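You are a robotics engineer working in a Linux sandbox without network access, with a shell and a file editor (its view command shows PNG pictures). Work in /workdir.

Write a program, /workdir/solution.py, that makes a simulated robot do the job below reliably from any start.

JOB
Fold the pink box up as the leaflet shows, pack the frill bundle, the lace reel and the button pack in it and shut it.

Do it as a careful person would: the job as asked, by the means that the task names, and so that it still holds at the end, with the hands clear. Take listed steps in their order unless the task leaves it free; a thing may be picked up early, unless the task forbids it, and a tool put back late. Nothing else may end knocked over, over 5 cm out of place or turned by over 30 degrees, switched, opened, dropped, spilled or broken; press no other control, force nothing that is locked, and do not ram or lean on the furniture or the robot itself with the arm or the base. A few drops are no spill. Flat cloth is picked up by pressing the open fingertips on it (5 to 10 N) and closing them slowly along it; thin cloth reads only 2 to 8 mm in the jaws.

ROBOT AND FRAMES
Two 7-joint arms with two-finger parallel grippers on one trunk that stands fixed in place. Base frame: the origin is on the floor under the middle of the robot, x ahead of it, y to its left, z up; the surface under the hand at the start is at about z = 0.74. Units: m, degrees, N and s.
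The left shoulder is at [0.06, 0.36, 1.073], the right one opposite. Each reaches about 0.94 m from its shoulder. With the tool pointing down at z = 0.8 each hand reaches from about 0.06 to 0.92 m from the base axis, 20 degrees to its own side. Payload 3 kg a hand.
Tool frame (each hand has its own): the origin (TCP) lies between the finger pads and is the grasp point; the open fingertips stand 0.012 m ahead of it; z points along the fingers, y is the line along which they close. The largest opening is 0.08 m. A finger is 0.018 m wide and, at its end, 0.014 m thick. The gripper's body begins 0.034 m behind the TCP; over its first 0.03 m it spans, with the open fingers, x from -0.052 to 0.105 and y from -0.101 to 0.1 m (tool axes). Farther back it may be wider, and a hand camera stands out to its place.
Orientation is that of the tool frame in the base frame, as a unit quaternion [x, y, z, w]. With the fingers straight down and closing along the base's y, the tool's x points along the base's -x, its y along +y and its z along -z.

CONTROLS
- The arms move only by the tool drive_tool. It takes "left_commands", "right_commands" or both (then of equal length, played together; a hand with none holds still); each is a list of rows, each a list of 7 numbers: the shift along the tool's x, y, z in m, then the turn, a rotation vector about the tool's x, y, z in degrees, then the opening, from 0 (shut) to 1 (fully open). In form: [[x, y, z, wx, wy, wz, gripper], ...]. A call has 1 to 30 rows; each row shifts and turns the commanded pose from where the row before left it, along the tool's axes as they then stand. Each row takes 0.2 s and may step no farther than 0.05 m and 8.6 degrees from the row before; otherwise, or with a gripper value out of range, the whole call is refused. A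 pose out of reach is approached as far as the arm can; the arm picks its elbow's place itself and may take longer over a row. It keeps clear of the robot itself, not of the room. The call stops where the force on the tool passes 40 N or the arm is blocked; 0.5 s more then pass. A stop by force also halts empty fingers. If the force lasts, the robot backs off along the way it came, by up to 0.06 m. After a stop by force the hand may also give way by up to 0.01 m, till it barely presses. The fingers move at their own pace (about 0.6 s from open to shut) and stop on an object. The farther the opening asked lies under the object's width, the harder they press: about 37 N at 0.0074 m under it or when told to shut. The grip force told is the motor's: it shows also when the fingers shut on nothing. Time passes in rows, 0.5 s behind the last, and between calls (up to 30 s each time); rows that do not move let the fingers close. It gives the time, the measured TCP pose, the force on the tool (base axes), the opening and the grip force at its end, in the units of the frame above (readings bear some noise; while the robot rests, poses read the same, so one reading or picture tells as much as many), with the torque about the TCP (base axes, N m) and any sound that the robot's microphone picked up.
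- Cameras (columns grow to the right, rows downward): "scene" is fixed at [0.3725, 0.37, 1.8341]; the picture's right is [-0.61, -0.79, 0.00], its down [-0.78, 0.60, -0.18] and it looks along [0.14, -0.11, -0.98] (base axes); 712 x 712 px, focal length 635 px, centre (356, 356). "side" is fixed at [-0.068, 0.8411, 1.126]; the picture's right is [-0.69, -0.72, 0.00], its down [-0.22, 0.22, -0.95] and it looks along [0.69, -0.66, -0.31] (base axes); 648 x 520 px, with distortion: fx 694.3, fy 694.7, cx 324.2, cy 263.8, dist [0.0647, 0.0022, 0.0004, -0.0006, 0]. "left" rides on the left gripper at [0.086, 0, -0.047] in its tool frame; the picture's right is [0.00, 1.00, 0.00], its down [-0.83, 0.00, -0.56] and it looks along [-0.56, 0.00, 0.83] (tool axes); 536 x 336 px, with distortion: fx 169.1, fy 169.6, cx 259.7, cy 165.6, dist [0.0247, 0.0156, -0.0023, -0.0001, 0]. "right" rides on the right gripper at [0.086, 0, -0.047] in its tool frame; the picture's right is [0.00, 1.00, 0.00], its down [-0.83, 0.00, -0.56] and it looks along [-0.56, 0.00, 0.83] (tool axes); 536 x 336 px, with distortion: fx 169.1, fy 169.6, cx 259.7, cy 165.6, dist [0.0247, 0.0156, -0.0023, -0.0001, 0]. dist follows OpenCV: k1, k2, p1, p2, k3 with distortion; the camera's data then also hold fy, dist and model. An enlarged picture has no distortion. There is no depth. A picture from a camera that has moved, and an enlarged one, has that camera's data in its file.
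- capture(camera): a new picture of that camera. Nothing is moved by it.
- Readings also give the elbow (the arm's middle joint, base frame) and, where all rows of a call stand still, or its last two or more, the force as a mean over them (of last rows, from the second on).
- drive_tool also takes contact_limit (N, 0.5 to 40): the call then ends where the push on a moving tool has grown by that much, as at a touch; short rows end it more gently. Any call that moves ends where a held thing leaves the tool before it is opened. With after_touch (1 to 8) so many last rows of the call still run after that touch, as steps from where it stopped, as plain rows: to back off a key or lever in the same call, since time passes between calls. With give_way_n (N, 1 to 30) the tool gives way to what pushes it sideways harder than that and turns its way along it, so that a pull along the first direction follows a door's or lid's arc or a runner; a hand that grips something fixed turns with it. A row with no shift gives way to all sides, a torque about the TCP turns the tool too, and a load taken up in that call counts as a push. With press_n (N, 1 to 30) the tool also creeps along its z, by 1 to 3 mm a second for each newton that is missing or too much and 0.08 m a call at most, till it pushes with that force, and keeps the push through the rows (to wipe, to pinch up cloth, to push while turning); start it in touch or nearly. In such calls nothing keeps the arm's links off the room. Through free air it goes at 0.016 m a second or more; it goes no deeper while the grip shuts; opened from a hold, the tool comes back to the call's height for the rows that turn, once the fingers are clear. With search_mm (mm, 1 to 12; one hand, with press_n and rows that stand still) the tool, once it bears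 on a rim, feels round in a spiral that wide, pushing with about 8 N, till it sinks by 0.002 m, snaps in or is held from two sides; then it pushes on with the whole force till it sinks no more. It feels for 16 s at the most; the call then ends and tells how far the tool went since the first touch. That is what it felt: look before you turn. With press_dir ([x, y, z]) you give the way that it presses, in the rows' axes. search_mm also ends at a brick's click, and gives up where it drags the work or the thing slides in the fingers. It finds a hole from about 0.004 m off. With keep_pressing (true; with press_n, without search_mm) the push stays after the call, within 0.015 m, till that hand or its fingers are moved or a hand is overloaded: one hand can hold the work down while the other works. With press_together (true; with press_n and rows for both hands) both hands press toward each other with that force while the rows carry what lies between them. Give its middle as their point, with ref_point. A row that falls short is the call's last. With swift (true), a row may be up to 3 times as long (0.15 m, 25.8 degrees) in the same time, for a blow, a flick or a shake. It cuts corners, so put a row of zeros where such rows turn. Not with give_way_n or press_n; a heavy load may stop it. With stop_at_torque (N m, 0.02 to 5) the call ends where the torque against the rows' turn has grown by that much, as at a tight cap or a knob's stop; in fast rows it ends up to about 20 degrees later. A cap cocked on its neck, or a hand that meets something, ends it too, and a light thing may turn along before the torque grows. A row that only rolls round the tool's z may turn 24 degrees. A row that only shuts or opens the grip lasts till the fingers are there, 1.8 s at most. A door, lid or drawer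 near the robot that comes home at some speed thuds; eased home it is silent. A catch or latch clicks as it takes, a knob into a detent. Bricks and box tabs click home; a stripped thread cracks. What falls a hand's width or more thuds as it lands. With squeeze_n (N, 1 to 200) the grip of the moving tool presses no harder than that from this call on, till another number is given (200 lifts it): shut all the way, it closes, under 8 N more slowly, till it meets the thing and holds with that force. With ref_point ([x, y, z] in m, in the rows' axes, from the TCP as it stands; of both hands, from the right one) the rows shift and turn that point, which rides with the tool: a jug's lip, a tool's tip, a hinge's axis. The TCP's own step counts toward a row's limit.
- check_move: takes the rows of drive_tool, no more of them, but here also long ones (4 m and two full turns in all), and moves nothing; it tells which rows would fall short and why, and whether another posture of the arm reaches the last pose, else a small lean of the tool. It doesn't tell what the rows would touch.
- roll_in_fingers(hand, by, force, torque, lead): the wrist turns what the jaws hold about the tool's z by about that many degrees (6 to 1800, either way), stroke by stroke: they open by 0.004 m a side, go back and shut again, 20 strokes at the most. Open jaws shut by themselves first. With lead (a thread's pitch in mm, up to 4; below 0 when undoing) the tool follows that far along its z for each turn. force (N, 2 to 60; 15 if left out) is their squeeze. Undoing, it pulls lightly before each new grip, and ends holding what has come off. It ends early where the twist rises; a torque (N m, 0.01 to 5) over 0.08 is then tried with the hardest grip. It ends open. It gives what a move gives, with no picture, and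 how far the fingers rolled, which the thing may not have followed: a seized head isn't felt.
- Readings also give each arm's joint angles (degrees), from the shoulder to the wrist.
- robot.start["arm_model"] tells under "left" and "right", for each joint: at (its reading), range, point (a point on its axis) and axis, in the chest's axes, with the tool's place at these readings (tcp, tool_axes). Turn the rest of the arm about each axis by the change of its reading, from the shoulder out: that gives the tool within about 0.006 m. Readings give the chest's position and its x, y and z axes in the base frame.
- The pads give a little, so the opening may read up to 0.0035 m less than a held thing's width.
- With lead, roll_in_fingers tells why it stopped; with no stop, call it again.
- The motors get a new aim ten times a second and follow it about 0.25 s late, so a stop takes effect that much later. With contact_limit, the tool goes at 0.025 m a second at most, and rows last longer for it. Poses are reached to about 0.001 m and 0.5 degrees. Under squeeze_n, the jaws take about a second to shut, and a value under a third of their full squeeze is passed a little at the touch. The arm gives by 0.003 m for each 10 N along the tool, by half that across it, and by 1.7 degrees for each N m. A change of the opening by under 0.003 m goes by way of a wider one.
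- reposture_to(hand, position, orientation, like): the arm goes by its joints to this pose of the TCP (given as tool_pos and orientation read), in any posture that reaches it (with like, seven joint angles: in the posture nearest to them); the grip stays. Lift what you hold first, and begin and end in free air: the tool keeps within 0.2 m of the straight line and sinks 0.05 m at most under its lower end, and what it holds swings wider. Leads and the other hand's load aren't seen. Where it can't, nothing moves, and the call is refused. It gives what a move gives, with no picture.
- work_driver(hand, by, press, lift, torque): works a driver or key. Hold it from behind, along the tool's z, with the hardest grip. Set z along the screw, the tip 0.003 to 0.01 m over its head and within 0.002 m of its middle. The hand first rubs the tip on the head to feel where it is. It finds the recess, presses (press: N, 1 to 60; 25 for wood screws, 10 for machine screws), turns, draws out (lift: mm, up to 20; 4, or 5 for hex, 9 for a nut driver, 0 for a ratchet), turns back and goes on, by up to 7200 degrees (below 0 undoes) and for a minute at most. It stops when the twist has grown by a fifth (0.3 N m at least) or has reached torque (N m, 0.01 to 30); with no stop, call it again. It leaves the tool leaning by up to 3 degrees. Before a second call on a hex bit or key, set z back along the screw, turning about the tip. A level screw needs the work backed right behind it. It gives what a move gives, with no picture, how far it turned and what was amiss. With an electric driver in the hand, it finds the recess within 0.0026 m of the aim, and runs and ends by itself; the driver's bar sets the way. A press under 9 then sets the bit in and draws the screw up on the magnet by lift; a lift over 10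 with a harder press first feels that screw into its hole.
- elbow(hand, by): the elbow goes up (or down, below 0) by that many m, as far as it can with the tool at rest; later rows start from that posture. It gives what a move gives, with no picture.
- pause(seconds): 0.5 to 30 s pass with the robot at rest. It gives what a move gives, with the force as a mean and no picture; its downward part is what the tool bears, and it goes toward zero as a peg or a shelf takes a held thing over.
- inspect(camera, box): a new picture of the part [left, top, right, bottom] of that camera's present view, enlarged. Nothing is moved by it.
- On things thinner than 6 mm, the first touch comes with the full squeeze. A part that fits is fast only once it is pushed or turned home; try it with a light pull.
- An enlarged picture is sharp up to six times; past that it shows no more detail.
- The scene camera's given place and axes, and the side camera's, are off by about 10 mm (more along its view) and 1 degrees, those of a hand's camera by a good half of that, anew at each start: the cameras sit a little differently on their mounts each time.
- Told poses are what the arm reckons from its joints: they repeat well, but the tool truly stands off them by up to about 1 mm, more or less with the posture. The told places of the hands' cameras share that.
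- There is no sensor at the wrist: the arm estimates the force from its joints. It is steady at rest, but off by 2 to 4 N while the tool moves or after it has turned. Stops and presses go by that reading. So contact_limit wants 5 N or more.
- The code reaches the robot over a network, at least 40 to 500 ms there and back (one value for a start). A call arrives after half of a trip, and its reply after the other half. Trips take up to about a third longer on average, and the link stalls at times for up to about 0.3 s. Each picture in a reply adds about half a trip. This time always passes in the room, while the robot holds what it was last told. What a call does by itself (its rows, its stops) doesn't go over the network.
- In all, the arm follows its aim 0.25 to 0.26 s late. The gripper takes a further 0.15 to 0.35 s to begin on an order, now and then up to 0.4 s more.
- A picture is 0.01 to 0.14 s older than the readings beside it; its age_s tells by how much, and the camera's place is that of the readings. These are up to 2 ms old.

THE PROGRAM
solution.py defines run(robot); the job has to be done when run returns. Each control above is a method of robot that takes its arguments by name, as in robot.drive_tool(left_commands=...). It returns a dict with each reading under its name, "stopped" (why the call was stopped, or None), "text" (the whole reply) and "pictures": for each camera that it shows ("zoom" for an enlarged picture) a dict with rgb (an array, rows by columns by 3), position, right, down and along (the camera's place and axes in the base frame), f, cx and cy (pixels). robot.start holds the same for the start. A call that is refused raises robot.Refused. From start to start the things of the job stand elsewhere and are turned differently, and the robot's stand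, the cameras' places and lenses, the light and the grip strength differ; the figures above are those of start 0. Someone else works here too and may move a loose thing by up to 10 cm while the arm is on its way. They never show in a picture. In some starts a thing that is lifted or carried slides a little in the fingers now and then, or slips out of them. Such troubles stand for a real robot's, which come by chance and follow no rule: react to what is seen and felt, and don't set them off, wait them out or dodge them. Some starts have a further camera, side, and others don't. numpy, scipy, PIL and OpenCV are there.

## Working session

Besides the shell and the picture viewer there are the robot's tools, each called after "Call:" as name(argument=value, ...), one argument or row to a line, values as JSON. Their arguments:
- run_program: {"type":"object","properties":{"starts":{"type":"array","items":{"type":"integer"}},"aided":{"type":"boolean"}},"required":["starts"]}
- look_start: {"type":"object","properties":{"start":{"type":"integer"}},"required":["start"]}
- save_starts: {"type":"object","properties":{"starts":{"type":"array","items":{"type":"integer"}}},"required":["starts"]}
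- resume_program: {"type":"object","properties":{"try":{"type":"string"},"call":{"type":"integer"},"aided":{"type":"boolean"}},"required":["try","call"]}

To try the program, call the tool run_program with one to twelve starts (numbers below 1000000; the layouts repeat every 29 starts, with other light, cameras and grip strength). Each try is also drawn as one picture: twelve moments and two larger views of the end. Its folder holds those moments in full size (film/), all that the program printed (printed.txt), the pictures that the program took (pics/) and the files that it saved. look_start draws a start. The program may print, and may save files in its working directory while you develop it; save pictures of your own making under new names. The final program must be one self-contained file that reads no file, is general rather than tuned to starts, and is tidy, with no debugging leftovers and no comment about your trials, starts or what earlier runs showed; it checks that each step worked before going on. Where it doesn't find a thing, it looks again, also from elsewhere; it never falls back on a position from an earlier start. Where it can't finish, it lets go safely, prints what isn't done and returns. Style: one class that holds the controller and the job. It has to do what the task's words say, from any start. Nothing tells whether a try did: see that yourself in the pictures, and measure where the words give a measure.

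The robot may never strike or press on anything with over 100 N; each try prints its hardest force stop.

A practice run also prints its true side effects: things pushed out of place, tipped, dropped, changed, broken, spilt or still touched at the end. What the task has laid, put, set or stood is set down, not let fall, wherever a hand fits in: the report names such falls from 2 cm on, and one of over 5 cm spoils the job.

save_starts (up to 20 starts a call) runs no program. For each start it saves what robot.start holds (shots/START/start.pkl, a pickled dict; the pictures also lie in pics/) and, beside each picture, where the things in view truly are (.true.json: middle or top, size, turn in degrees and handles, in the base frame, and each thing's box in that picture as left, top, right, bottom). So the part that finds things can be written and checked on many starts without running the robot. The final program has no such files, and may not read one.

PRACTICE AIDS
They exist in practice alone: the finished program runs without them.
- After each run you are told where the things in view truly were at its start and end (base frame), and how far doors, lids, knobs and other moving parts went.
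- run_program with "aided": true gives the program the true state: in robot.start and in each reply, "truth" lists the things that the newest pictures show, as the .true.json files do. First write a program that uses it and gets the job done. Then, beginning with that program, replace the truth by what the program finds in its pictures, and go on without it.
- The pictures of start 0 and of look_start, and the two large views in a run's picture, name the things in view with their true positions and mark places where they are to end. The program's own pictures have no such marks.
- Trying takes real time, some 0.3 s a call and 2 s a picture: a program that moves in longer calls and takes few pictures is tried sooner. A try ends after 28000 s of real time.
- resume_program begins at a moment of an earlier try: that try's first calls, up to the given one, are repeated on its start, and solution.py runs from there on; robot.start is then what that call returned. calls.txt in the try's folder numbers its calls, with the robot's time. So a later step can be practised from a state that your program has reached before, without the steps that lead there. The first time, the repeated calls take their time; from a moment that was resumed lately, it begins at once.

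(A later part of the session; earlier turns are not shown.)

```bash
cd /workdir/f; cat c_vision.py d_survey.py e_items.py
```

```text
    # ---------------------------------------------------------------- pictures

    def take(self, camera):
        picture = self.robot.capture(camera=camera)['pictures'][camera]
        view = {'camera': camera, 'position': vec(*picture['position']) * 1000,
                'axes': vec(picture['right'], picture['down'], picture['along']),
                'focal': vec(picture['f'], picture.get('fy', picture['f'])),
                'centre': vec(picture['cx'], picture['cy']) - 0.5, 'dist': picture.get('dist', [0] * 5)}
        rgb = cv2.GaussianBlur(picture['rgb'].astype(np.float32), (0, 0), 0.7) + 1
        if camera not in self.white:
            self.white[camera] = self.table_colour(view, rgb)
        view['rgb'] = rgb / self.white[camera]
        if camera in HANDS:
            view['rgb'][self.own_fingers(view, rgb.shape[:2])] = np.nan
        return view

    def table_colour(self, view, rgb):
        spots = self.project(view, MAP[::2, ::2]).reshape(-1, 2)
        colours = np.column_stack([self.sample(rgb[..., channel], spots) for channel in range(3)])
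        colours = colours[np.isfinite(colours[:, 0])]
        grey = colours[np.ptp(colours, axis=1) < 0.2 * colours.max(axis=1)]
        return np.median(grey[grey[:, 1] >= np.median(grey[:, 1]) * 0.8], axis=0).astype(np.float32)

    def own_fingers(self, view, size):
        """The part of a hand camera's picture that the gripper itself fills."""
        position, axes = self.measured(view['camera'])
        half = self.reading[view['camera'] + '_finger_gap'] * 500
        parts = [[(x * wide, side * (half + y), z) for x in (-1, 1) for wide, y, z in
                  ((12, -4, 15), (12, 18, 15), (14, 31, -20), (14, 31, -36), (14, -4, -36))] for side in (-1, 1)]
        parts.append([(x, y, -31) for x in (-30, 30) for y in (-75, 75)] + [(0, y, -60) for y in (-75, 75)])
        mask = np.zeros(size, np.uint8)
        for corners in parts:
            pixels = self.project(view, position + vec(*corners) @ axes.T)
            cv2.fillConvexPoly(mask, cv2.convexHull(pixels.astype(np.int32)), 1)
        return ndimage.binary_dilation(mask, iterations=7)

    def project(self, view, points, mount=None):
        """Pixels of base-frame points; mount is the camera's shift and turn from where it is said to be."""
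        mount = self.mounts[view['camera']] if mount is None else mount
        local = ((points - view['position']) @ view['axes'].T - mount[:3]) @ turn(mount[3:])
        x, y = np.moveaxis(np.clip(local[..., :2] / np.maximum(local[..., 2:], 1), -2.5, 2.5), -1, 0)
        k1, k2, p1, p2, k3 = view['dist']
        r2 = x * x + y * y
        scale = 1 + r2 * (k1 + r2 * (k2 + r2 * k3)) + 2 * (p1 * y + p2 * x)
        return np.stack([x * scale + p2 * r2, y * scale + p1 * r2], axis=-1) * view['focal'] + view['centre']

    @staticmethod
    def sample(image, pixels):
        return ndimage.map_coordinates(image, [pixels[..., 1], pixels[..., 0]], order=1, cval=np.nan)

    @staticmethod
    def likeness(view, thing):
        """From 0 to 1, how much each pixel has the thing's colour; NaN where the gripper hides the view."""
        if thing not in view:
            red, green, blue = np.moveaxis(view['rgb'], -1, 0)
            total = red + green + blue
            if thing == BOX:
                pink = (red - 2 * green + blue) / total / 0.14
                value = np.minimum(pink, 5 - 2 * pink)
            elif thing == 'lace reel':
                value = (np.minimum(red, green) - blue) / total / 0.11 - 0.2
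            elif thing == 'button pack':
                value = (np.minimum(green, blue) - red) / total / 0.2
            else:
                bright = np.nan_to_num(total, nan=3)
                ground, dots = ndimage.grey_opening(bright, 5), ndimage.grey_closing(bright, 5)
                around = ndimage.uniform_filter(ndimage.grey_closing(ground, 111), 31)
                tint = np.maximum(red - blue, blue - red - 0.06 * total).clip(0) / total
                value = np.minimum((0.66 - (2 * ground - dots) / around) / 0.25, 1.2) - 14 * tint
            view[thing] = np.clip(value, 0, 1)
        return view[thing]

    # ---------------------------------------------------------------- finding things

    def frames(self, thing, state):
        """Axes and origin of each plate of a thing whose state is x, y, yaw and its creases' angles."""
        axes = turn(EZ * state[2]) @ self.handedness()
        if thing != BOX:
            return axes[None], vec(state[0], state[1], TABLE)[None]
        placed = {'base': (axes, vec(state[0], state[1], TABLE + HALF_CARD))}
        for name, bend in zip(CREASES, turn(CREASE_AXES * state[3:, None])):
            parent, crease = PANELS[name][0], vec(*PANELS[name][1], 0)
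            axes, origin = placed[parent]
            placed[name] = axes @ bend, origin + axes @ (crease - bend @ crease)
        return tuple(np.array(part) for part in zip(*placed.values()))

    def rims(self, thing, state, view):
        """Points along the edges of the thing's coloured faces: in their plates' axes, and the plate of each."""
        if thing != BOX:
            loops = [np.insert(spaced(rim, 4), 2, height, axis=1) for height, rim in ITEM_RIMS[thing].items()]
            plates = [0] * len(loops)
        else:
            axes, origins = self.frames(thing, state)
            facing = np.sign(np.sum((view['position'] - origins) * axes[:, :, 2], axis=1))
            loops = [np.insert(rim, 2, face * depth, axis=1)
                     for rim, face in zip(PANEL_RIMS, facing) for depth in (0, HALF_CARD)]
            plates = np.arange(len(loops)) // 2
        tangents = np.vstack([np.roll(loop, -1, axis=0) - loop for loop in loops])
        return np.vstack(loops) + tangents / 2, tangents, np.repeat(plates, [len(loop) for loop in loops])

    def placed(self, thing, state, points, plates):
        axes, origins = self.frames(thing, state)
        return np.einsum('nij,nj->ni', axes[plates], points) + origins[plates]

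    def silhouette(self, thing, state, view):
        """The thing's mask in a view, three times enlarged."""
        points, tangents, plates = self.rims(thing, state, view)
        pixels = self.project(view, self.placed(thing, state, points - tangents / 2, plates))
        mask = np.zeros(np.multiply(view['rgb'].shape[:2], 3), np.uint8)
        for plate in np.unique(plates):
            hull = cv2.convexHull(np.round((pixels[plates == plate] * 3 + 1) * 8).astype(np.int32))
            cv2.fillConvexPoly(mask, hull, 1, shift=3)
        return mask

    def contour(self, thing, state, view, reach):
        """Points of the thing's outline in a view, their outward normals, and where the picture has that edge."""
        points, tangents, plates = self.rims(thing, state, view)
        pixels = self.project(view, self.placed(thing, state, points, plates))
        ahead = self.project(view, self.placed(thing, state, points + tangents / 2, plates)) - pixels
        length = np.linalg.norm(ahead, axis=1)
        normals = ahead[:, ::-1] * (1, -1) / (length[:, None] + 1e-9)
        across = pixels[:, None] + normals[:, None] * vec(-2.5, -0.8, 0.8, 2.5)[:, None]
        covered = ndimage.map_coordinates(self.silhouette(thing, state, view), (across * 3 + 1).T[::-1], order=0, cval=1).T
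        outward = (covered == (1, 1, 0, 0)).all(axis=1) * 1 - (covered == (0, 0, 1, 1)).all(axis=1)
        normals *= outward[:, None]
        offsets = np.arange(-reach - 1.5, reach + 1.6, 0.5)
        profile = self.sample(self.likeness(view, thing), pixels[:, None] + normals[:, None] * offsets[:, None])
        keep = (outward != 0) & (length > 0.2) & np.isfinite(profile).all(axis=1)
        drop, offsets = (profile[keep, :-6] - profile[keep, 6:]), offsets[3:-3]
        best = np.argmax(drop * (1 - 0.4 * (offsets / reach) ** 2), axis=1)
        weight = np.maximum(drop - 0.6 * drop[np.arange(len(drop)), best, None], 0)
        weight *= np.abs(offsets - offsets[best, None]) < 2.1
        shift = np.where(drop[np.arange(len(drop)), best] > 0.3, weight @ offsets / (weight.sum(axis=1) + 1e-9), np.nan)
        return points[keep], plates[keep], normals[keep], pixels[keep] + normals[keep] * shift[:, None], shift

    def fit(self, thing, state, spread, views, cameras=(), reaches=(9, 6, 4, 3, 3)):
        """Fits a state, known to about spread, to the thing's outline; the named cameras' mounts are fitted too.

        Returns the state and the share of the outline that the pictures bear out.
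        """
        size = len(state)
        prior = np.concatenate([state, *(self.mounts[camera] for camera in cameras)])
        spread = np.concatenate([spread, *(MOUNT_SPREAD * (1 if camera in HANDS else 2) for camera in cameras)])
        values = prior.copy()

        def misfit(values, matches):
            mounts = dict(zip(cameras, values[size:].reshape(-1, 6)))
            axes, origins = self.frames(thing, values[:size])
            parts = []
            for view, (points, plates, normals, seen) in zip(views, matches):
                world = np.einsum('nij,nj->ni', axes[plates], points) + origins[plates]
                parts.append(np.sum((self.project(view, world, mounts.get(view['camera'])) - seen) * normals, axis=1))
            return np.concatenate(parts)

        for reach in reaches:
            contours = [self.contour(thing, values[:size], view, reach) for view in views]
            matches = [[part[np.isfinite(found[-1])] for part in found[:-1]] for found in contours]
            for _ in range(2):
                errors = misfit(values, matches)
                slopes = np.column_stack([misfit(values + step, matches) - errors for step in np.diag(spread / 100)]) * 100
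                weights = 1 / (1 + (errors / (reach / 3)) ** 2) ** 2 / (reach / 3) ** 2
                change = np.linalg.solve(slopes.T * weights @ slopes + np.eye(len(values)),
                                         (prior - values) / spread - slopes.T * weights @ errors)
                values = values + change * spread
            self.mounts.update(zip(cameras, values[size:].reshape(-1, 6)))
        return values[:size], self.borne_out(thing, values[:size], views)

    def borne_out(self, thing, state, views):
        shifts = np.concatenate([self.contour(thing, state, view, 4)[-1] for view in views])
        return np.sum(np.abs(shifts) < 2) / max(len(shifts), 30)

    def search(self, thing, state, views, spots, yaws):
        """The spot and yaw at which the thing's colour is on it and not around it, and how well (up to 1)."""
        home = np.concatenate([(0, 0, 0), state[3:]])
        if thing == BOX:
            points, _, plates = self.rims(thing, state, views[0])
            rim = self.placed(thing, home, points, plates)
            middles = np.array([rim[plates == plate].mean(axis=0) for plate in np.unique(plates)])
            inside = (rim + 0.3 * (middles[plates] - rim))[::23]
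            hull = rim[cv2.convexHull(rim[:, :2].astype(np.float32), returnPoints=False)[:, 0]]
            outside = np.insert(spaced(hull[:, :2] + 25 * np.sign(hull[:, :2]), 60), 2, TABLE, axis=1)
        else:
            rim = spaced(ITEM_RIMS[thing][ITEM_HEIGHT], 25)[::2 if thing == 'lace reel' else 1]
            inside = np.insert(rim * (1 - 8 / np.ptp(rim, axis=0)), 2, TABLE + ITEM_HEIGHT, axis=1)
            outside = np.insert(rim * (1 + 30 / np.ptp(rim, axis=0)), 2, TABLE + ITEM_HEIGHT / 2, axis=1)
            if thing == 'lace reel':
                outside = np.vstack([outside[::3], inside * (0.4, 0.4, 1)])
        best = state, -np.inf
        for yaw in yaws:
            world = np.vstack([inside, outside]) @ turn(EZ * yaw).T + np.insert(spots, 2, 0, axis=1)[:, None]
            total, count = 0, 0.1
            for view in views:
                seen = self.sample(self.likeness(view, thing), self.project(view, world))
                on, around = seen[:, :len(inside)], seen[:, len(inside):]
                known = np.isfinite(on).mean(axis=1) * np.isfinite(around).mean(axis=1)
                known *= self.steepness(view, world[:, 0]) ** 3
                inner, square, outer = (np.nansum(part, axis=1) / (np.isfinite(part).sum(axis=1) + 1e-6)
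                                        for part in (on, on ** 2, around))
                patchy = np.sqrt(np.abs(square - inner ** 2))
                total, count = total + known * (inner - outer - patchy / 2), count + known
            scores = total / count
            if scores.max() > best[1]:
                best = np.concatenate([spots[scores.argmax()], [yaw], state[3:]]), scores.max()
        return best

    @staticmethod
    def steepness(view, points):
        return (view['position'][2] - points[..., 2]) / np.linalg.norm(view['position'] - points, axis=-1)

    @staticmethod
    def spots_around(place, reach, spacing):
        offsets = np.arange(-reach, reach + 1, spacing)
        return np.stack(np.meshgrid(place[0] + offsets, place[1] + offsets), axis=-1).reshape(-1, 2)

    def find_item(self, name, views, spots):
        """The item's x, y and yaw if it shows at one of the spots, else None."""
        yaws = [0] if name == 'lace reel' else range(0, 180, 20)
        state, _ = self.search(name, np.zeros(3), views, spots, yaws)
        yaws = [0] if name == 'lace reel' else state[2] + np.arange(-16, 17, 4)
        state, score = self.search(name, state, views, self.spots_around(state, 12, 2), yaws)
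        self.score = score
        if score < 0.3:
            return None
        fits = [self.fit(name, state + (*along * heading(state[2]), 0), vec(3, 3, 4), views, reaches=(5, 4, 3))
                for along in (0, -7, 7)]
        return max(fits, key=lambda found: found[1])[0]

    def overlap(self, state, views):
        """The pink pixels within the box's silhouette, less the others."""
        return sum(np.nansum((2 * self.likeness(view, BOX) - 1) * self.silhouette(BOX, state, view)[1::3, 1::3])
                   for view in views)

    def find_box(self, views, loose):
        """Fits the box to the views, trying out the loose creases' angles; True if the pictures bear it out."""
        spread = np.concatenate([(10, 10, 4), [10 if name in loose else 3 for name in CREASES]])
        fits = [self.fit(BOX, self.box, spread, views)]
        if fits[0][1] < 0.8:
            state, _ = self.search(BOX, self.box, views, self.spots_around(self.box, 126, 7),
                                   self.box[2] + np.arange(-30, 31, 3))
            fits.append(self.fit(BOX, state, spread, views, reaches=(12, 9, 6, 4, 3)))
        state = max(fits, key=lambda found: found[1])[0]
        for name in loose:
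            index = 3 + CREASES.index(name)
            trials = [np.where(np.arange(len(state)) == index, angle, state) for angle in (state[index], *range(0, 111, 10))]
            gains = vec(*(self.overlap(trial, views) for trial in trials))
            gains[0] += 60
            state = trials[gains.argmax()]
        fits.append(self.fit(BOX, state, spread, views, reaches=(6, 4, 3)))
        state, share = max(fits, key=lambda found: found[1])
        self.share = share
        if share > 0.6:
            self.box = state
            self.set_frame(state[:3])
        return share > 0.6

    def angle(self, crease):
        return self.box[3 + CREASES.index(crease)]

    def expect(self, angles):
        for crease, angle in angles.items():
            self.box[3 + CREASES.index(crease)] = angle

    def lookout(self, arm, near=0, rise=0):
        """The path to where a hand's camera has the box in view from the arm's own side."""
        if abs(self.axes[0, 1]) > 0.7:
            pose = self.pose((arm * 280, -20 - near, 190 + rise), camera=arm * EX, gap=80)
        elif arm == LID and self.angle('back wall') > 15:
            pose = self.pose((near, 330, 230 + rise), camera=EY, gap=80)
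        else:
            pose = self.pose((near, 35 + arm * 225, 200 + rise), camera=arm * EY, gap=80)
        return self.lifted(arm, 130) + [pose]

    def look(self, *loose):
        """Lifts the hands and puts the box frame on the box as it now stands; loose creases may have any angle."""
        for near, rise in ((0, 0), (-50, 60), (50, 110)):
            self.move_pair(lambda arm: self.lookout(arm, near, rise), still=3)
            self.raise_elbows()
            views = [self.take(hand) for hand in HANDS]
            if self.find_box(views, loose):
                return views
            loose = CREASES
        raise RuntimeError('the box was not made out')

    # ---------------------------------------------------------------- the table

    def aloft(self, arm, x=420, y=450):
        """The path to a pose high over the arm's own side of the table."""
        return self.lifted(arm, 230) + [tool_pose(vec(x, y * self.side_of(arm), TABLE + 290), -EZ - EX / 4, -EX, 80)]

    def overview(self, *place):
        self.move_pair(lambda arm: self.aloft(arm, *place), still=3)
        return [self.take(hand) for hand in HANDS]

    def side_of(self, arm):
        return 1 if self.hand[arm] == 'left' else -1

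    def locate_blank(self):
        """Finds the flat blank and which end its lid is at. Returns the views taken."""
        spots = MAP[20:-20:5, 60:-60:5, :2].reshape(-1, 2)
        views = self.overview() + [self.take('scene')]
        rough, _ = self.search(BOX, np.zeros_like(self.box), views, spots, range(0, 360, 12))
        middle = rough[:2] + 70 * heading(rough[2] + 90)
        for back, apart, height, outward in ((40, 190, 230, 0), (0, 170, 200, 90)):
            self.move_pair(lambda arm: [self.hover((np.clip(middle[0], 470, 600) - back, middle[1] + apart * self.side_of(arm)),
                                                   180 - outward * self.side_of(arm), height)], still=3)
            views += [self.take(hand) for hand in HANDS]
        fits = []
        for yaw in (rough[2], rough[2] + 180):
            near = self.spots_around(middle - 70 * heading(yaw + 90), 42, 7)
            state, _ = self.search(BOX, rough, views[3:], near, yaw + np.arange(-12, 13, 3))
            fits.append(self.fit(BOX, state, FLAT_SPREAD, views[3:], reaches=(14, 10, 7, 5)))
        self.box, _ = self.fit(BOX, max(fits, key=lambda found: found[1])[0], FLAT_SPREAD, views[3:], HANDS)
        self.hand = dict(zip(ARMS, HANDS if cos(self.box[2]) < 0 else HANDS[::-1]))
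        self.set_frame(self.box[:3])
        return views

    def survey(self):
        """Finds the flat blank, and from several views of it how the cameras truly sit. Returns the high views."""
        for mount in self.mounts.values():
            mount[:] = 0
        views = self.locate_blank()
        close = views[3:]
        if self.borne_out(BOX, self.box, close) < 0.6:
            raise RuntimeError('the flat box was not found')
        for reach, height, outward in ((210, 70, 90), (200, 110, -55)):
            self.move_pair(lambda arm: [self.hover(self.origin + self.axes @ vec(0, 70 + arm * reach, 0),
                                                   180 - outward * self.side_of(arm), height)], still=3)
            close += [self.take(hand) for hand in HANDS]
        self.box, _ = self.fit(BOX, self.box, FLAT_SPREAD, close, HANDS, (9, 6, 4, 3, 3, 3))
        if min(self.borne_out(BOX, self.box, [view]) for view in close) < 0.5:
            raise RuntimeError('the views of the flat box disagree')
        self.fit(BOX, self.box, FLAT_SPREAD / 1e4, views[2:3], ['scene'], (25, 18, 12, 9, 6, 4, 3))
        self.set_frame(self.box[:3])
        return views

    def footprint(self, outline, place, margin=0):
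        """The cells of the table's map that an outline at (x, y, yaw) covers."""
        corners = vec(*outline) @ turn(EZ * place[2])[:2, :2].T + place[:2]
        cells = np.zeros(MAP.shape[:2], np.uint8)
        cv2.fillPoly(cells, [np.round((corners - MAP[0, 0, :2])[:, ::-1] / CELL).astype(np.int32)], 1)
        return self.clearance(cells > 0) <= margin

    @staticmethod
    def clearance(blocked):
        return np.minimum(cv2.distanceTransform((~blocked).astype(np.uint8), cv2.DIST_L2, 5), 1000) * CELL

    def item_cells(self, name, margin=0):
        return self.footprint(RING if name == 'lace reel' else oblong(*ITEMS[name]), self.items[name], margin)

    def seek(self, name, views=()):
        """Finds an item anywhere on the table: in the views if it shows there, else from one place after another."""
        spots = MAP[::2, ::2][self.table[::2, ::2], :2]
        found = self.find_item(name, views, spots) if views else None
        for place in ((420, 450), (480, 170), (540, 400), (400, 200)):
            if found is None:
                found = self.find_item(name, self.overview(*place), spots)
        if found is None:
            raise RuntimeError(f'the {name} was not found')
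        self.items[name] = found

    def seek_items(self, views):
        for name in ITEMS:
            self.seek(name, views)

    def from_above(self, view):
        pixels = self.project(view, MAP)
        return np.log([self.sample(view['rgb'][..., channel], pixels) for channel in range(3)])

    def map_table(self, views):
        """Finds the table by the tape along its edge, the items on it, and the cells where nothing else lies."""
        tape, bare = np.zeros((2, *MAP.shape[:2]), bool)
        for view in views:
            red, green, blue = colour = self.from_above(view)
            sharp = self.steepness(view, MAP) > 0.59
            even = np.hypot(*np.gradient(green)) < 0.035
            tape |= sharp & (green - blue > 0.35) & (np.abs(red - green) < 0.2) & (green > -0.4)
            bare |= ndimage.binary_opening(sharp & even & (np.ptp(colour, axis=0) < 0.16) & (green > -0.6), np.ones((5, 5)))
        row = tape.sum(axis=1).argmax()
        if tape[row].sum() * CELL < 400:
            raise RuntimeError("the table's edge was not made out")
        ends = np.percentile(MAP[row, tape[row], 1], (1, 99))
        self.edge = MAP[row, 0, 0] - 20
        self.table = (MAP[..., 0] > self.edge + 20) & (MAP[..., 1] > ends[0] - 110) & (MAP[..., 1] < ends[1] + 110)
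        self.seek_items([view for view in views if view['camera'] in HANDS])
        bare |= np.any([self.footprint(panel[3], self.box, 15) for panel in PANELS.values()], axis=0)
        bare |= np.any([self.item_cells(name, 12) for name in ITEMS], axis=0) | (MAP[..., 0] < self.edge + 45)
        parts, _ = ndimage.label(bare & self.table)
        self.bare = ndimage.binary_closing(parts == np.bincount(parts[parts > 0]).argmax(), iterations=2)

    # ---------------------------------------------------------------- carrying the items

    @staticmethod
    def hover(place, camera, height, gap=None):
        """Fingertips down over a place on the table, the hand camera toward the given heading."""
        return tool_pose(vec(place[0], place[1], TABLE + height), -EZ, vec(*heading(camera), 0), gap)

    def arm_for(self, name):
        return FRONT if self.items[name][1] * self.side_of(FRONT) > 0 else LID

    def easy_heading(self, arm, camera):
        """Of a heading for the hand camera and its opposite, the one that suits the arm's wrist."""
        easy = 170 if self.hand[arm] == 'left' else 220
        return easy + wrap(camera - easy, 180)

    def others(self, name):
        return np.any([self.item_cells(other) for other in ITEMS if other != name], axis=0)

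    def grasp_heading(self, name):
        """Where the hand camera is to point so that the jaws close across the item with room for the fingers."""
        place, (length, width) = self.items[name], ITEMS[name]
        if length != width:
            return self.easy_heading(self.arm_for(name), place[2])
        room = np.minimum(self.clearance(self.others(name)), self.clearance(~self.bare & self.table) + 5)
        fingers = oblong(2 * HALF_PAD, 110)
        return max((self.easy_heading(self.arm_for(name), camera) for camera in (180, 210, 150, 240, 120, 270)),
                   key=lambda camera: room[self.footprint(fingers, (*place[:2], camera))].min(initial=15))

    def close_in(self, name):
        """Brings the open fingers just over an item, looking again on the way down, and follows it if it moves."""
        height = 130
        for _ in range(12):
            arm, place, camera = self.arm_for(name), self.items[name], self.grasp_heading(name)
            rise = self.lifted(arm, height)
            self.move(arm, *rise, self.hover(place, camera, height, 80), still=3, step=40)
            found = self.find_item(name, [self.take(self.hand[arm])], self.spots_around(place, height, 7))
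            if found is None and height == 130:
                self.seek(name)
                continue
            steady = found is not None and np.linalg.norm(found[:2] - place[:2]) < (20 if height == 130 else 8)
            if found is not None:
                self.items[name] = found
            if steady and height < 130:
                return arm
            height = 62 if steady else 130
        raise RuntimeError(f'the {name} does not lie where it is seen')

    def pick(self, name):
        """Takes an item in the nearer hand and lifts it a little; returns the arm."""
        arm, width = self.close_in(name), ITEMS[name][1]
        place, camera = self.items[name], self.grasp_heading(name)
        self.move(arm, self.shifted(arm, gap=min(80, width + 26)), self.hover(place, camera, 60))
        self.move(arm, self.hover(place, camera, GRASP_HEIGHT), contact_limit=8)
        if self.tip(arm)[2] > GRASP_HEIGHT + 5:
            raise RuntimeError(f'a finger came down on the {name}')
        self.grip(arm, width - 14, width + 5, squeeze_n=25)
        self.held = arm, name, place, camera
        self.move(arm, self.hover(place, camera, 42), step=15)
        self.check_hold(arm, name)
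        return arm

    def check_hold(self, arm, name):
        if self.gap(arm) < ITEMS[name][1] - 16:
            raise RuntimeError(f'the {name} slipped from the fingers')

    def set_down(self, arm, name, place, camera, floor=0):
        """Lowers the held item till it rests on a floor that high, and lets go of it."""
        self.check_hold(arm, name)
        self.move(arm, self.hover(place, camera, floor + GRASP_HEIGHT - 1), contact_limit=8)
        if self.tip(arm)[2] > floor + GRASP_HEIGHT + 11:
            raise RuntimeError(f'the {name} met something as it was lowered')
        self.items[name], self.held = vec(place[0], place[1], camera), None
        self.move(arm, self.shifted(arm, gap=self.gap(arm) + 9), still=3, squeeze_n=200)
        self.move(arm, self.hover(place, camera, 130), step=15, still=3)

    def put_back(self):
        """Sets an item that is still in the fingers down where it was taken from."""
        arm, name, place, camera = self.held
        self.check_hold(arm, name)
        height = max(self.tip(arm)[2], 42 if self.tip(arm)[2] < 50 else 80)
        self.move(arm, *self.lifted(arm, height), self.hover(place, camera, height), step=25, swing=6)
        self.set_down(arm, name, place, camera)

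    def free_spot(self, name, zone):
        """The x, y and yaw, outside the zone and on the item's side, that is near and has the most room."""
        side, (length, width) = np.sign(self.items[name][1]), ITEMS[name]
        others = self.others(name)
        reach = np.linalg.norm(MAP[..., :2] - (SHOULDER[0], side * SHOULDER[1]), axis=2)
        best = np.inf, None
        for yaw, order in ((0, 1), (90, -1)):
            def lack(blocked, wanted, fingers=0):
                size = np.round(vec(length, width + 2 * fingers)[::order] / CELL).astype(int)
                return np.maximum(wanted - ndimage.minimum_filter(self.clearance(blocked), size), 0)

            cost = (np.linalg.norm(MAP[..., :2] - self.items[name][:2], axis=2) + 20 * lack(zone, 20) + 300 * lack(zone, 5)
                    + 8 * lack(others, 50) + 1000 * lack(others, 5, 25) + 1000 * lack(~self.bare, 10, 25)
                    + 3 * lack(~self.bare, 60) + 4 * np.maximum(np.abs(reach - 500) - 130, 0)
                    + 1e5 * (MAP[..., 1] * side < 0))
            if cost.min() < best[0]:
                best = cost.min(), vec(*MAP.reshape(-1, 3)[cost.argmin(), :2], yaw)
        return best[1]

    def set_aside(self, name, zone):
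        spot = self.free_spot(name, zone)
        arm = self.pick(name)
        camera = self.easy_heading(arm, spot[2])
        self.move(arm, self.hover(spot, camera, 42), step=25, swing=6)
        self.set_down(arm, name, spot, camera)
```

```bash
cd /workdir/f; cat f_fold.py
```

```text
    # ---------------------------------------------------------------- bringing the blank within reach

    def plan_places(self):
        """Where the box is to lie for each part of the work: clear of the table's edge and of what stands behind."""
        behind = ~self.bare & self.table & (np.abs(MAP[..., 1]) < 280) & (MAP[..., 0] > self.edge + 250)
        limit = MAP[behind.sum(axis=1) * CELL > 80, 0, 0].min(initial=900)
        bench = max(min(480, limit - 180), self.edge + 120, 420)
        side, yaw = self.side_of(FRONT), self.place[2] - wrap(self.place[2], 180)
        self.places = {'walls': vec(bench, 30 * side, yaw), 'lid': vec(bench, max(200, bench - 295) * side, yaw),
                       'packing': vec(bench, 0, yaw + 90 * side)}

    def clear_way(self):
        """Sets aside the items that lie where the blank will be slid or folded."""
        goal = self.places['walls']
        zone = self.footprint(vec(*WORK_AREA) * (1, self.side_of(FRONT)), (goal[0], 0, 0))
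        for part in np.linspace(0, 1, 9):
            zone |= self.footprint(BLANK_AREA, self.place + part * (goal - self.place))
        for _ in range(8):
            in_the_way = [name for name in ITEMS if (self.item_cells(name) & zone).any()]
            if not in_the_way:
                return
            self.set_aside(in_the_way[0], zone)
            self.seek_items(self.overview())
        raise RuntimeError('the items are still in the way')

    def slide_blank(self, goal):
        """Clamps the flat blank by its ends, lifts them a little and slides it to the goal."""
        def at(arm, height, clear):
            out, up = vec((196.7 if arm == FRONT else 331.9) + clear, height) + HALF_PAD * heading(3)
            return self.pose((0, arm * out, up), vec(0, arm * sin(3), -cos(3)), arm * EY, 80)

        self.look()
        self.move_pair(lambda arm: [at(arm, 90, -10)])
        heights = self.reach_edges(ARMS, at)
        self.move_pair(lambda arm: [at(arm, heights[arm], -4.5)], step=1.2, still=1)
        self.move_pair(lambda arm: [at(arm, heights[arm] + 7, -4.5)], step=1.5)
        self.carry(ARMS, goal)
        self.move_pair(lambda arm: [at(arm, heights[arm] + 7, 8)], step=4)

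    def slide_box(self, goal):
        """Takes the box by its far side wall and slides it to the goal."""
        self.move(LID, *self.aloft(LID))
        self.grip_side(FRONT, FAR, -10, 0)
        self.carry([FRONT], goal)
        self.let_go(FRONT)

    def bring_to(self, place):
        goal = self.places[place] + (0, 0, 360 * round((self.place[2] - self.places[place][2]) / 360))
        for _ in range(4):
            if np.linalg.norm(self.place[:2] - goal[:2]) < 15 and abs(self.place[2] - goal[2]) < 4:
                return
            (self.slide_box if self.angle(('side', FAR)) > 70 else self.slide_blank)(goal)
            self.look()
        raise RuntimeError('the box did not follow the hands')

    # ---------------------------------------------------------------- side walls and their ears

    def outside(self, kind, arm, corner, lean=0, aside=0):
        """FRONT at the far or LID at the near one of a pair of panels, the fingers' leading corner (out, up) from its crease."""
        crease, _, y = PAIRS[kind]
        out, up = corner + HALF_PAD * heading(-lean)
        return self.pose((arm * (crease + out), y + arm * aside, up), vec(-arm * sin(lean), 0, -cos(lean)), gap=44)

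    def stand_by(self, kind):
        """Takes the hands past each other, on their way to or from a pair of panels."""
        y = PAIRS[kind][2]
        self.move_both([self.pose((-170, y - 90, 170))], [self.pose((180, y + 110, 195))])

    def press(self, kind, arm):
        """Presses the base or the lid flat on the table, near the crease on this arm's side."""
        for height, step in ((100, 45), (50, 45), (12, 10), (-2 if arm == FAR else -1, 1.5)):
            self.move(arm, self.outside(kind, arm, vec(-45, height), 15, 25), step=step)

    def leave_panel(self, kind, arm, expected, least):
        """Takes the hands off a side wall or wing and checks the angle at which it stays."""
        self.move_pair(lambda each: [self.shifted(each, (each * 6, 0, 12)), self.shifted(each, (each * 15, 0, 100))], step=20)
        self.stand_by(kind)
        self.expect({(kind, arm): expected})
        self.look(*((kind, side) for side in SIDES))
        if self.angle((kind, arm)) < least:
            raise RuntimeError(f'a {kind} did not stay up')

    def lift_edge(self, kind, arm):
        """Lifts a flat side wall or wing by its edge; the second stroke gets under what the first has left raised."""
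        def at(angle, radius, rise=0):
            return self.outside(kind, arm, radius * heading(angle) + (0, rise), np.interp(angle, (15, 55), (0, 15)))

        width = PAIRS[kind][1]
        if self.angle((kind, arm)) > 22:
            return
        self.stand_by(kind)
        for each in (NEAR, FAR):
            if each == arm:
                self.move(arm, at(0, width - 10, 90), at(0, width - 10, 20))
            else:
                self.press(kind, each)
        lowest = self.reach_edges([arm], lambda _, height, clear: at(0, width + clear, height))[arm]
        squeeze = 9 if arm == FAR else 12
        for height in (lowest, lowest + 1.5):
            self.move(arm, at(0, width + 8, height), step=3)
            self.move(arm, at(0, width - squeeze, height), step=1.5)
            self.move(arm, *(at(angle, width - np.interp(angle, (25, 64), (squeeze, 7)), height)
                             for angle in (2, 5, *range(8, 65, 7))), still=6)
            self.brief((kind, arm))
            self.move(arm, at(52, width - 2), at(40, width + 4), at(28, width + 12), at(10, width + 12), step=15)
        self.leave_panel(kind, arm, 30, 18)

    def fold_up(self, kind, arm):
        """Bends a lifted side wall or wing so far that it springs back upright, the far one of a pair first.

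        The other hand presses the box down, or stops it at the foot of the panel that is up already.
        """
        def at(angle, clear=0, rise=0):
            lean = np.interp(angle, (60, 135), (0, 25))
            corner = leading_corner(angle, lean, PAIRS[kind][1], 14) + (clear, HALF_CARD + rise)
            return self.outside(kind, arm, corner, lean)

        self.stand_by(kind)
        if arm == FAR:
            self.press(kind, NEAR)
        self.move(arm, at(25, 18, 80), at(25, 18, 10))
        if arm == NEAR:
            self.move(FAR, *(self.outside(kind, FAR, corner, 20) for corner in ((28, 100), (28, 25))))
            self.move(FAR, *(self.outside(kind, FAR, corner, 20) for corner in ((12, 9), (2, 9))), step=5)
        self.move(arm, at(25, 14), *map(at, np.linspace(28, 154, 22)), step=8)
        self.wait(6)
        self.move(arm, *map(at, np.linspace(144, 64, 9)), step=12)
        self.leave_panel(kind, arm, 88, 76)

    def on_side(self, arm, side, angle, radius, y=0, lean=0, gap=None):
        """The jaws astride a side wall that stands at angle, their tips radius from its crease."""
        up = vec(side * cos(angle), 0, sin(angle))
        return self.pose(vec(side * 101.5, y, HALF_CARD) + radius * up, -up * cos(lean) - arm * EY * sin(lean), arm * EY, gap)

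    def grip_side(self, arm, side, y, lean):
        angle = min(90, self.angle(('side', side)))
        self.move(arm, self.on_side(arm, side, 90, 110, y, lean, 44), self.on_side(arm, side, angle, 70, y, lean))
        self.move(arm, self.on_side(arm, side, angle, 36, y, lean), self.on_side(arm, side, 90, 36, y, lean), step=15)
        self.grip(arm, 1, 6)

    def fold_ear(self, side, arm):
        """One hand holds the side wall while the other sweeps the ear at its own end inward."""
        ear = 'ear', side, arm

        def at(angle, rise=0):
            along, behind = vec(-side * sin(angle), arm * cos(angle)), vec(side * cos(angle), arm * sin(angle))
            finger = HALF_CARD + FINGER * abs(behind[0]) + HALF_PAD * abs(behind[1])
            place = vec(side * 101.5, arm * 78.3) + 40 * along + finger * behind
            return self.pose((*place, 35 + rise), -EZ - arm * EY * sin(14), arm * EY, 0)

        self.move(arm, self.pose((side * 100, arm * 160, 130), camera=arm * EY, gap=0))
        self.grip_side(-arm, side, -arm * 55, 22)
        self.move(arm, at(-18, 70), at(-18), step=30)
        self.move(arm, *map(at, np.linspace(0, 145, 11)), step=12)
        self.wait(4)
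        self.move(arm, *map(at, np.linspace(130, 65, 5)), at(65, 70), step=20)
        self.let_go(-arm)
        self.expect({ear: 83})
        self.look(ear)
        if self.angle(ear) < 55:
            raise RuntimeError('an ear did not stay folded')

    # ---------------------------------------------------------------- the front wall

    def on_front(self, gap, height, lean=0, opening=None):
        """The jaws astride the front wall, the outer finger against it."""
        y, z = vec(-83, height) + gap / 2 * heading(lean)
        return self.pose((-20, y, z), vec(0, sin(lean), -cos(lean)), gap=gap if opening is None else opening)

    def roll_front(self):
        """Raises the front wall and rolls the inner wall over the ears till its tabs click into the base."""
        def pushing(corner, lean):
            y, z = corner - (FINGER + 18) * heading(lean)
            return self.pose((-20, y, z), vec(0, sin(lean), -cos(lean)), gap=36)

        def raising(angle, clear=0, rise=0):
            lean = np.interp(angle, (0, 60, 100), (30, 25, 15))
            out, up = leading_corner(angle, lean, 109.7, 15)
            return pushing(vec(-81.5 - out - clear, HALF_CARD + up + rise), lean)

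        def rolling(angle, radius):
            out, up = 6.8 * heading(45 + angle / 2) + radius * heading(angle) + HALF_CARD * underside(angle)
            return pushing(vec(-81.5 - out, 53 + HALF_CARD + up), np.interp(angle, (100, 170), (15, 0)))

        def tilted(pose, part=1):
            return self.pitched(pose, -14 * part, (0, 81.5, 0))

        self.grip_side(LID, NEAR, 45, 12)
        hold, parts = self.on_side(LID, NEAR, 90, 36, 45, 12), np.linspace(0, 1, 9)[1:]
        self.move(LID, tilted(hold), swing=3)
        self.move(FRONT, tilted(raising(0, 20, 80)), tilted(raising(0, 20)), step=30)
        self.move(FRONT, tilted(raising(0)), step=8)
        self.move_both([tilted(raising(42 * part), 1 - part) for part in parts], [tilted(hold, 1 - part) for part in parts])
        self.move(FRONT, *map(raising, np.linspace(42, 96, 10)))
        self.move(FRONT, *map(rolling, np.linspace(105, 175, 8), np.linspace(35, 27, 8)), step=8)
        self.move(FRONT, self.pose((-20, -72, 57)), self.pose((-20, -72, 46)),
                  self.pose((-20, -66, 40)), self.pose((-20, -66, 25)), step=4)
        self.clicks = 0
        self.move(FRONT, self.on_front(32, 22), self.on_front(28, 18), self.on_front(24, 14), still=3)
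        self.move(FRONT, self.on_front(14, 14, opening=0), still=4)
        for _ in range(3):
            if self.clicks < 2:
                self.move(FRONT, self.on_front(12, 14, 10, 0), swing=4)
                self.move(FRONT, self.on_front(10, 14, -8, 0), self.on_front(10, 14, 0, 0), swing=4)
        self.move(FRONT, self.on_front(10, 14, 0, 0))
        self.let_go(LID)
        self.move(LID, self.shifted(LID, (0, 100, 30)))
        self.let_go(FRONT)
        self.expect({'front wall': 90, 'wall top': 80, 'inner wall': 100, ('side', FAR): 89, ('side', NEAR): 89})
        self.expect({('ear', side, FRONT): 90 for side in SIDES})
        self.look('front wall', 'wall top', 'inner wall')
        self.note('clicks', self.clicks)
        if self.angle('front wall') < 80 or self.angle('wall top') + self.angle('inner wall') < 150:
            raise RuntimeError("the inner wall's tabs did not hold")
```

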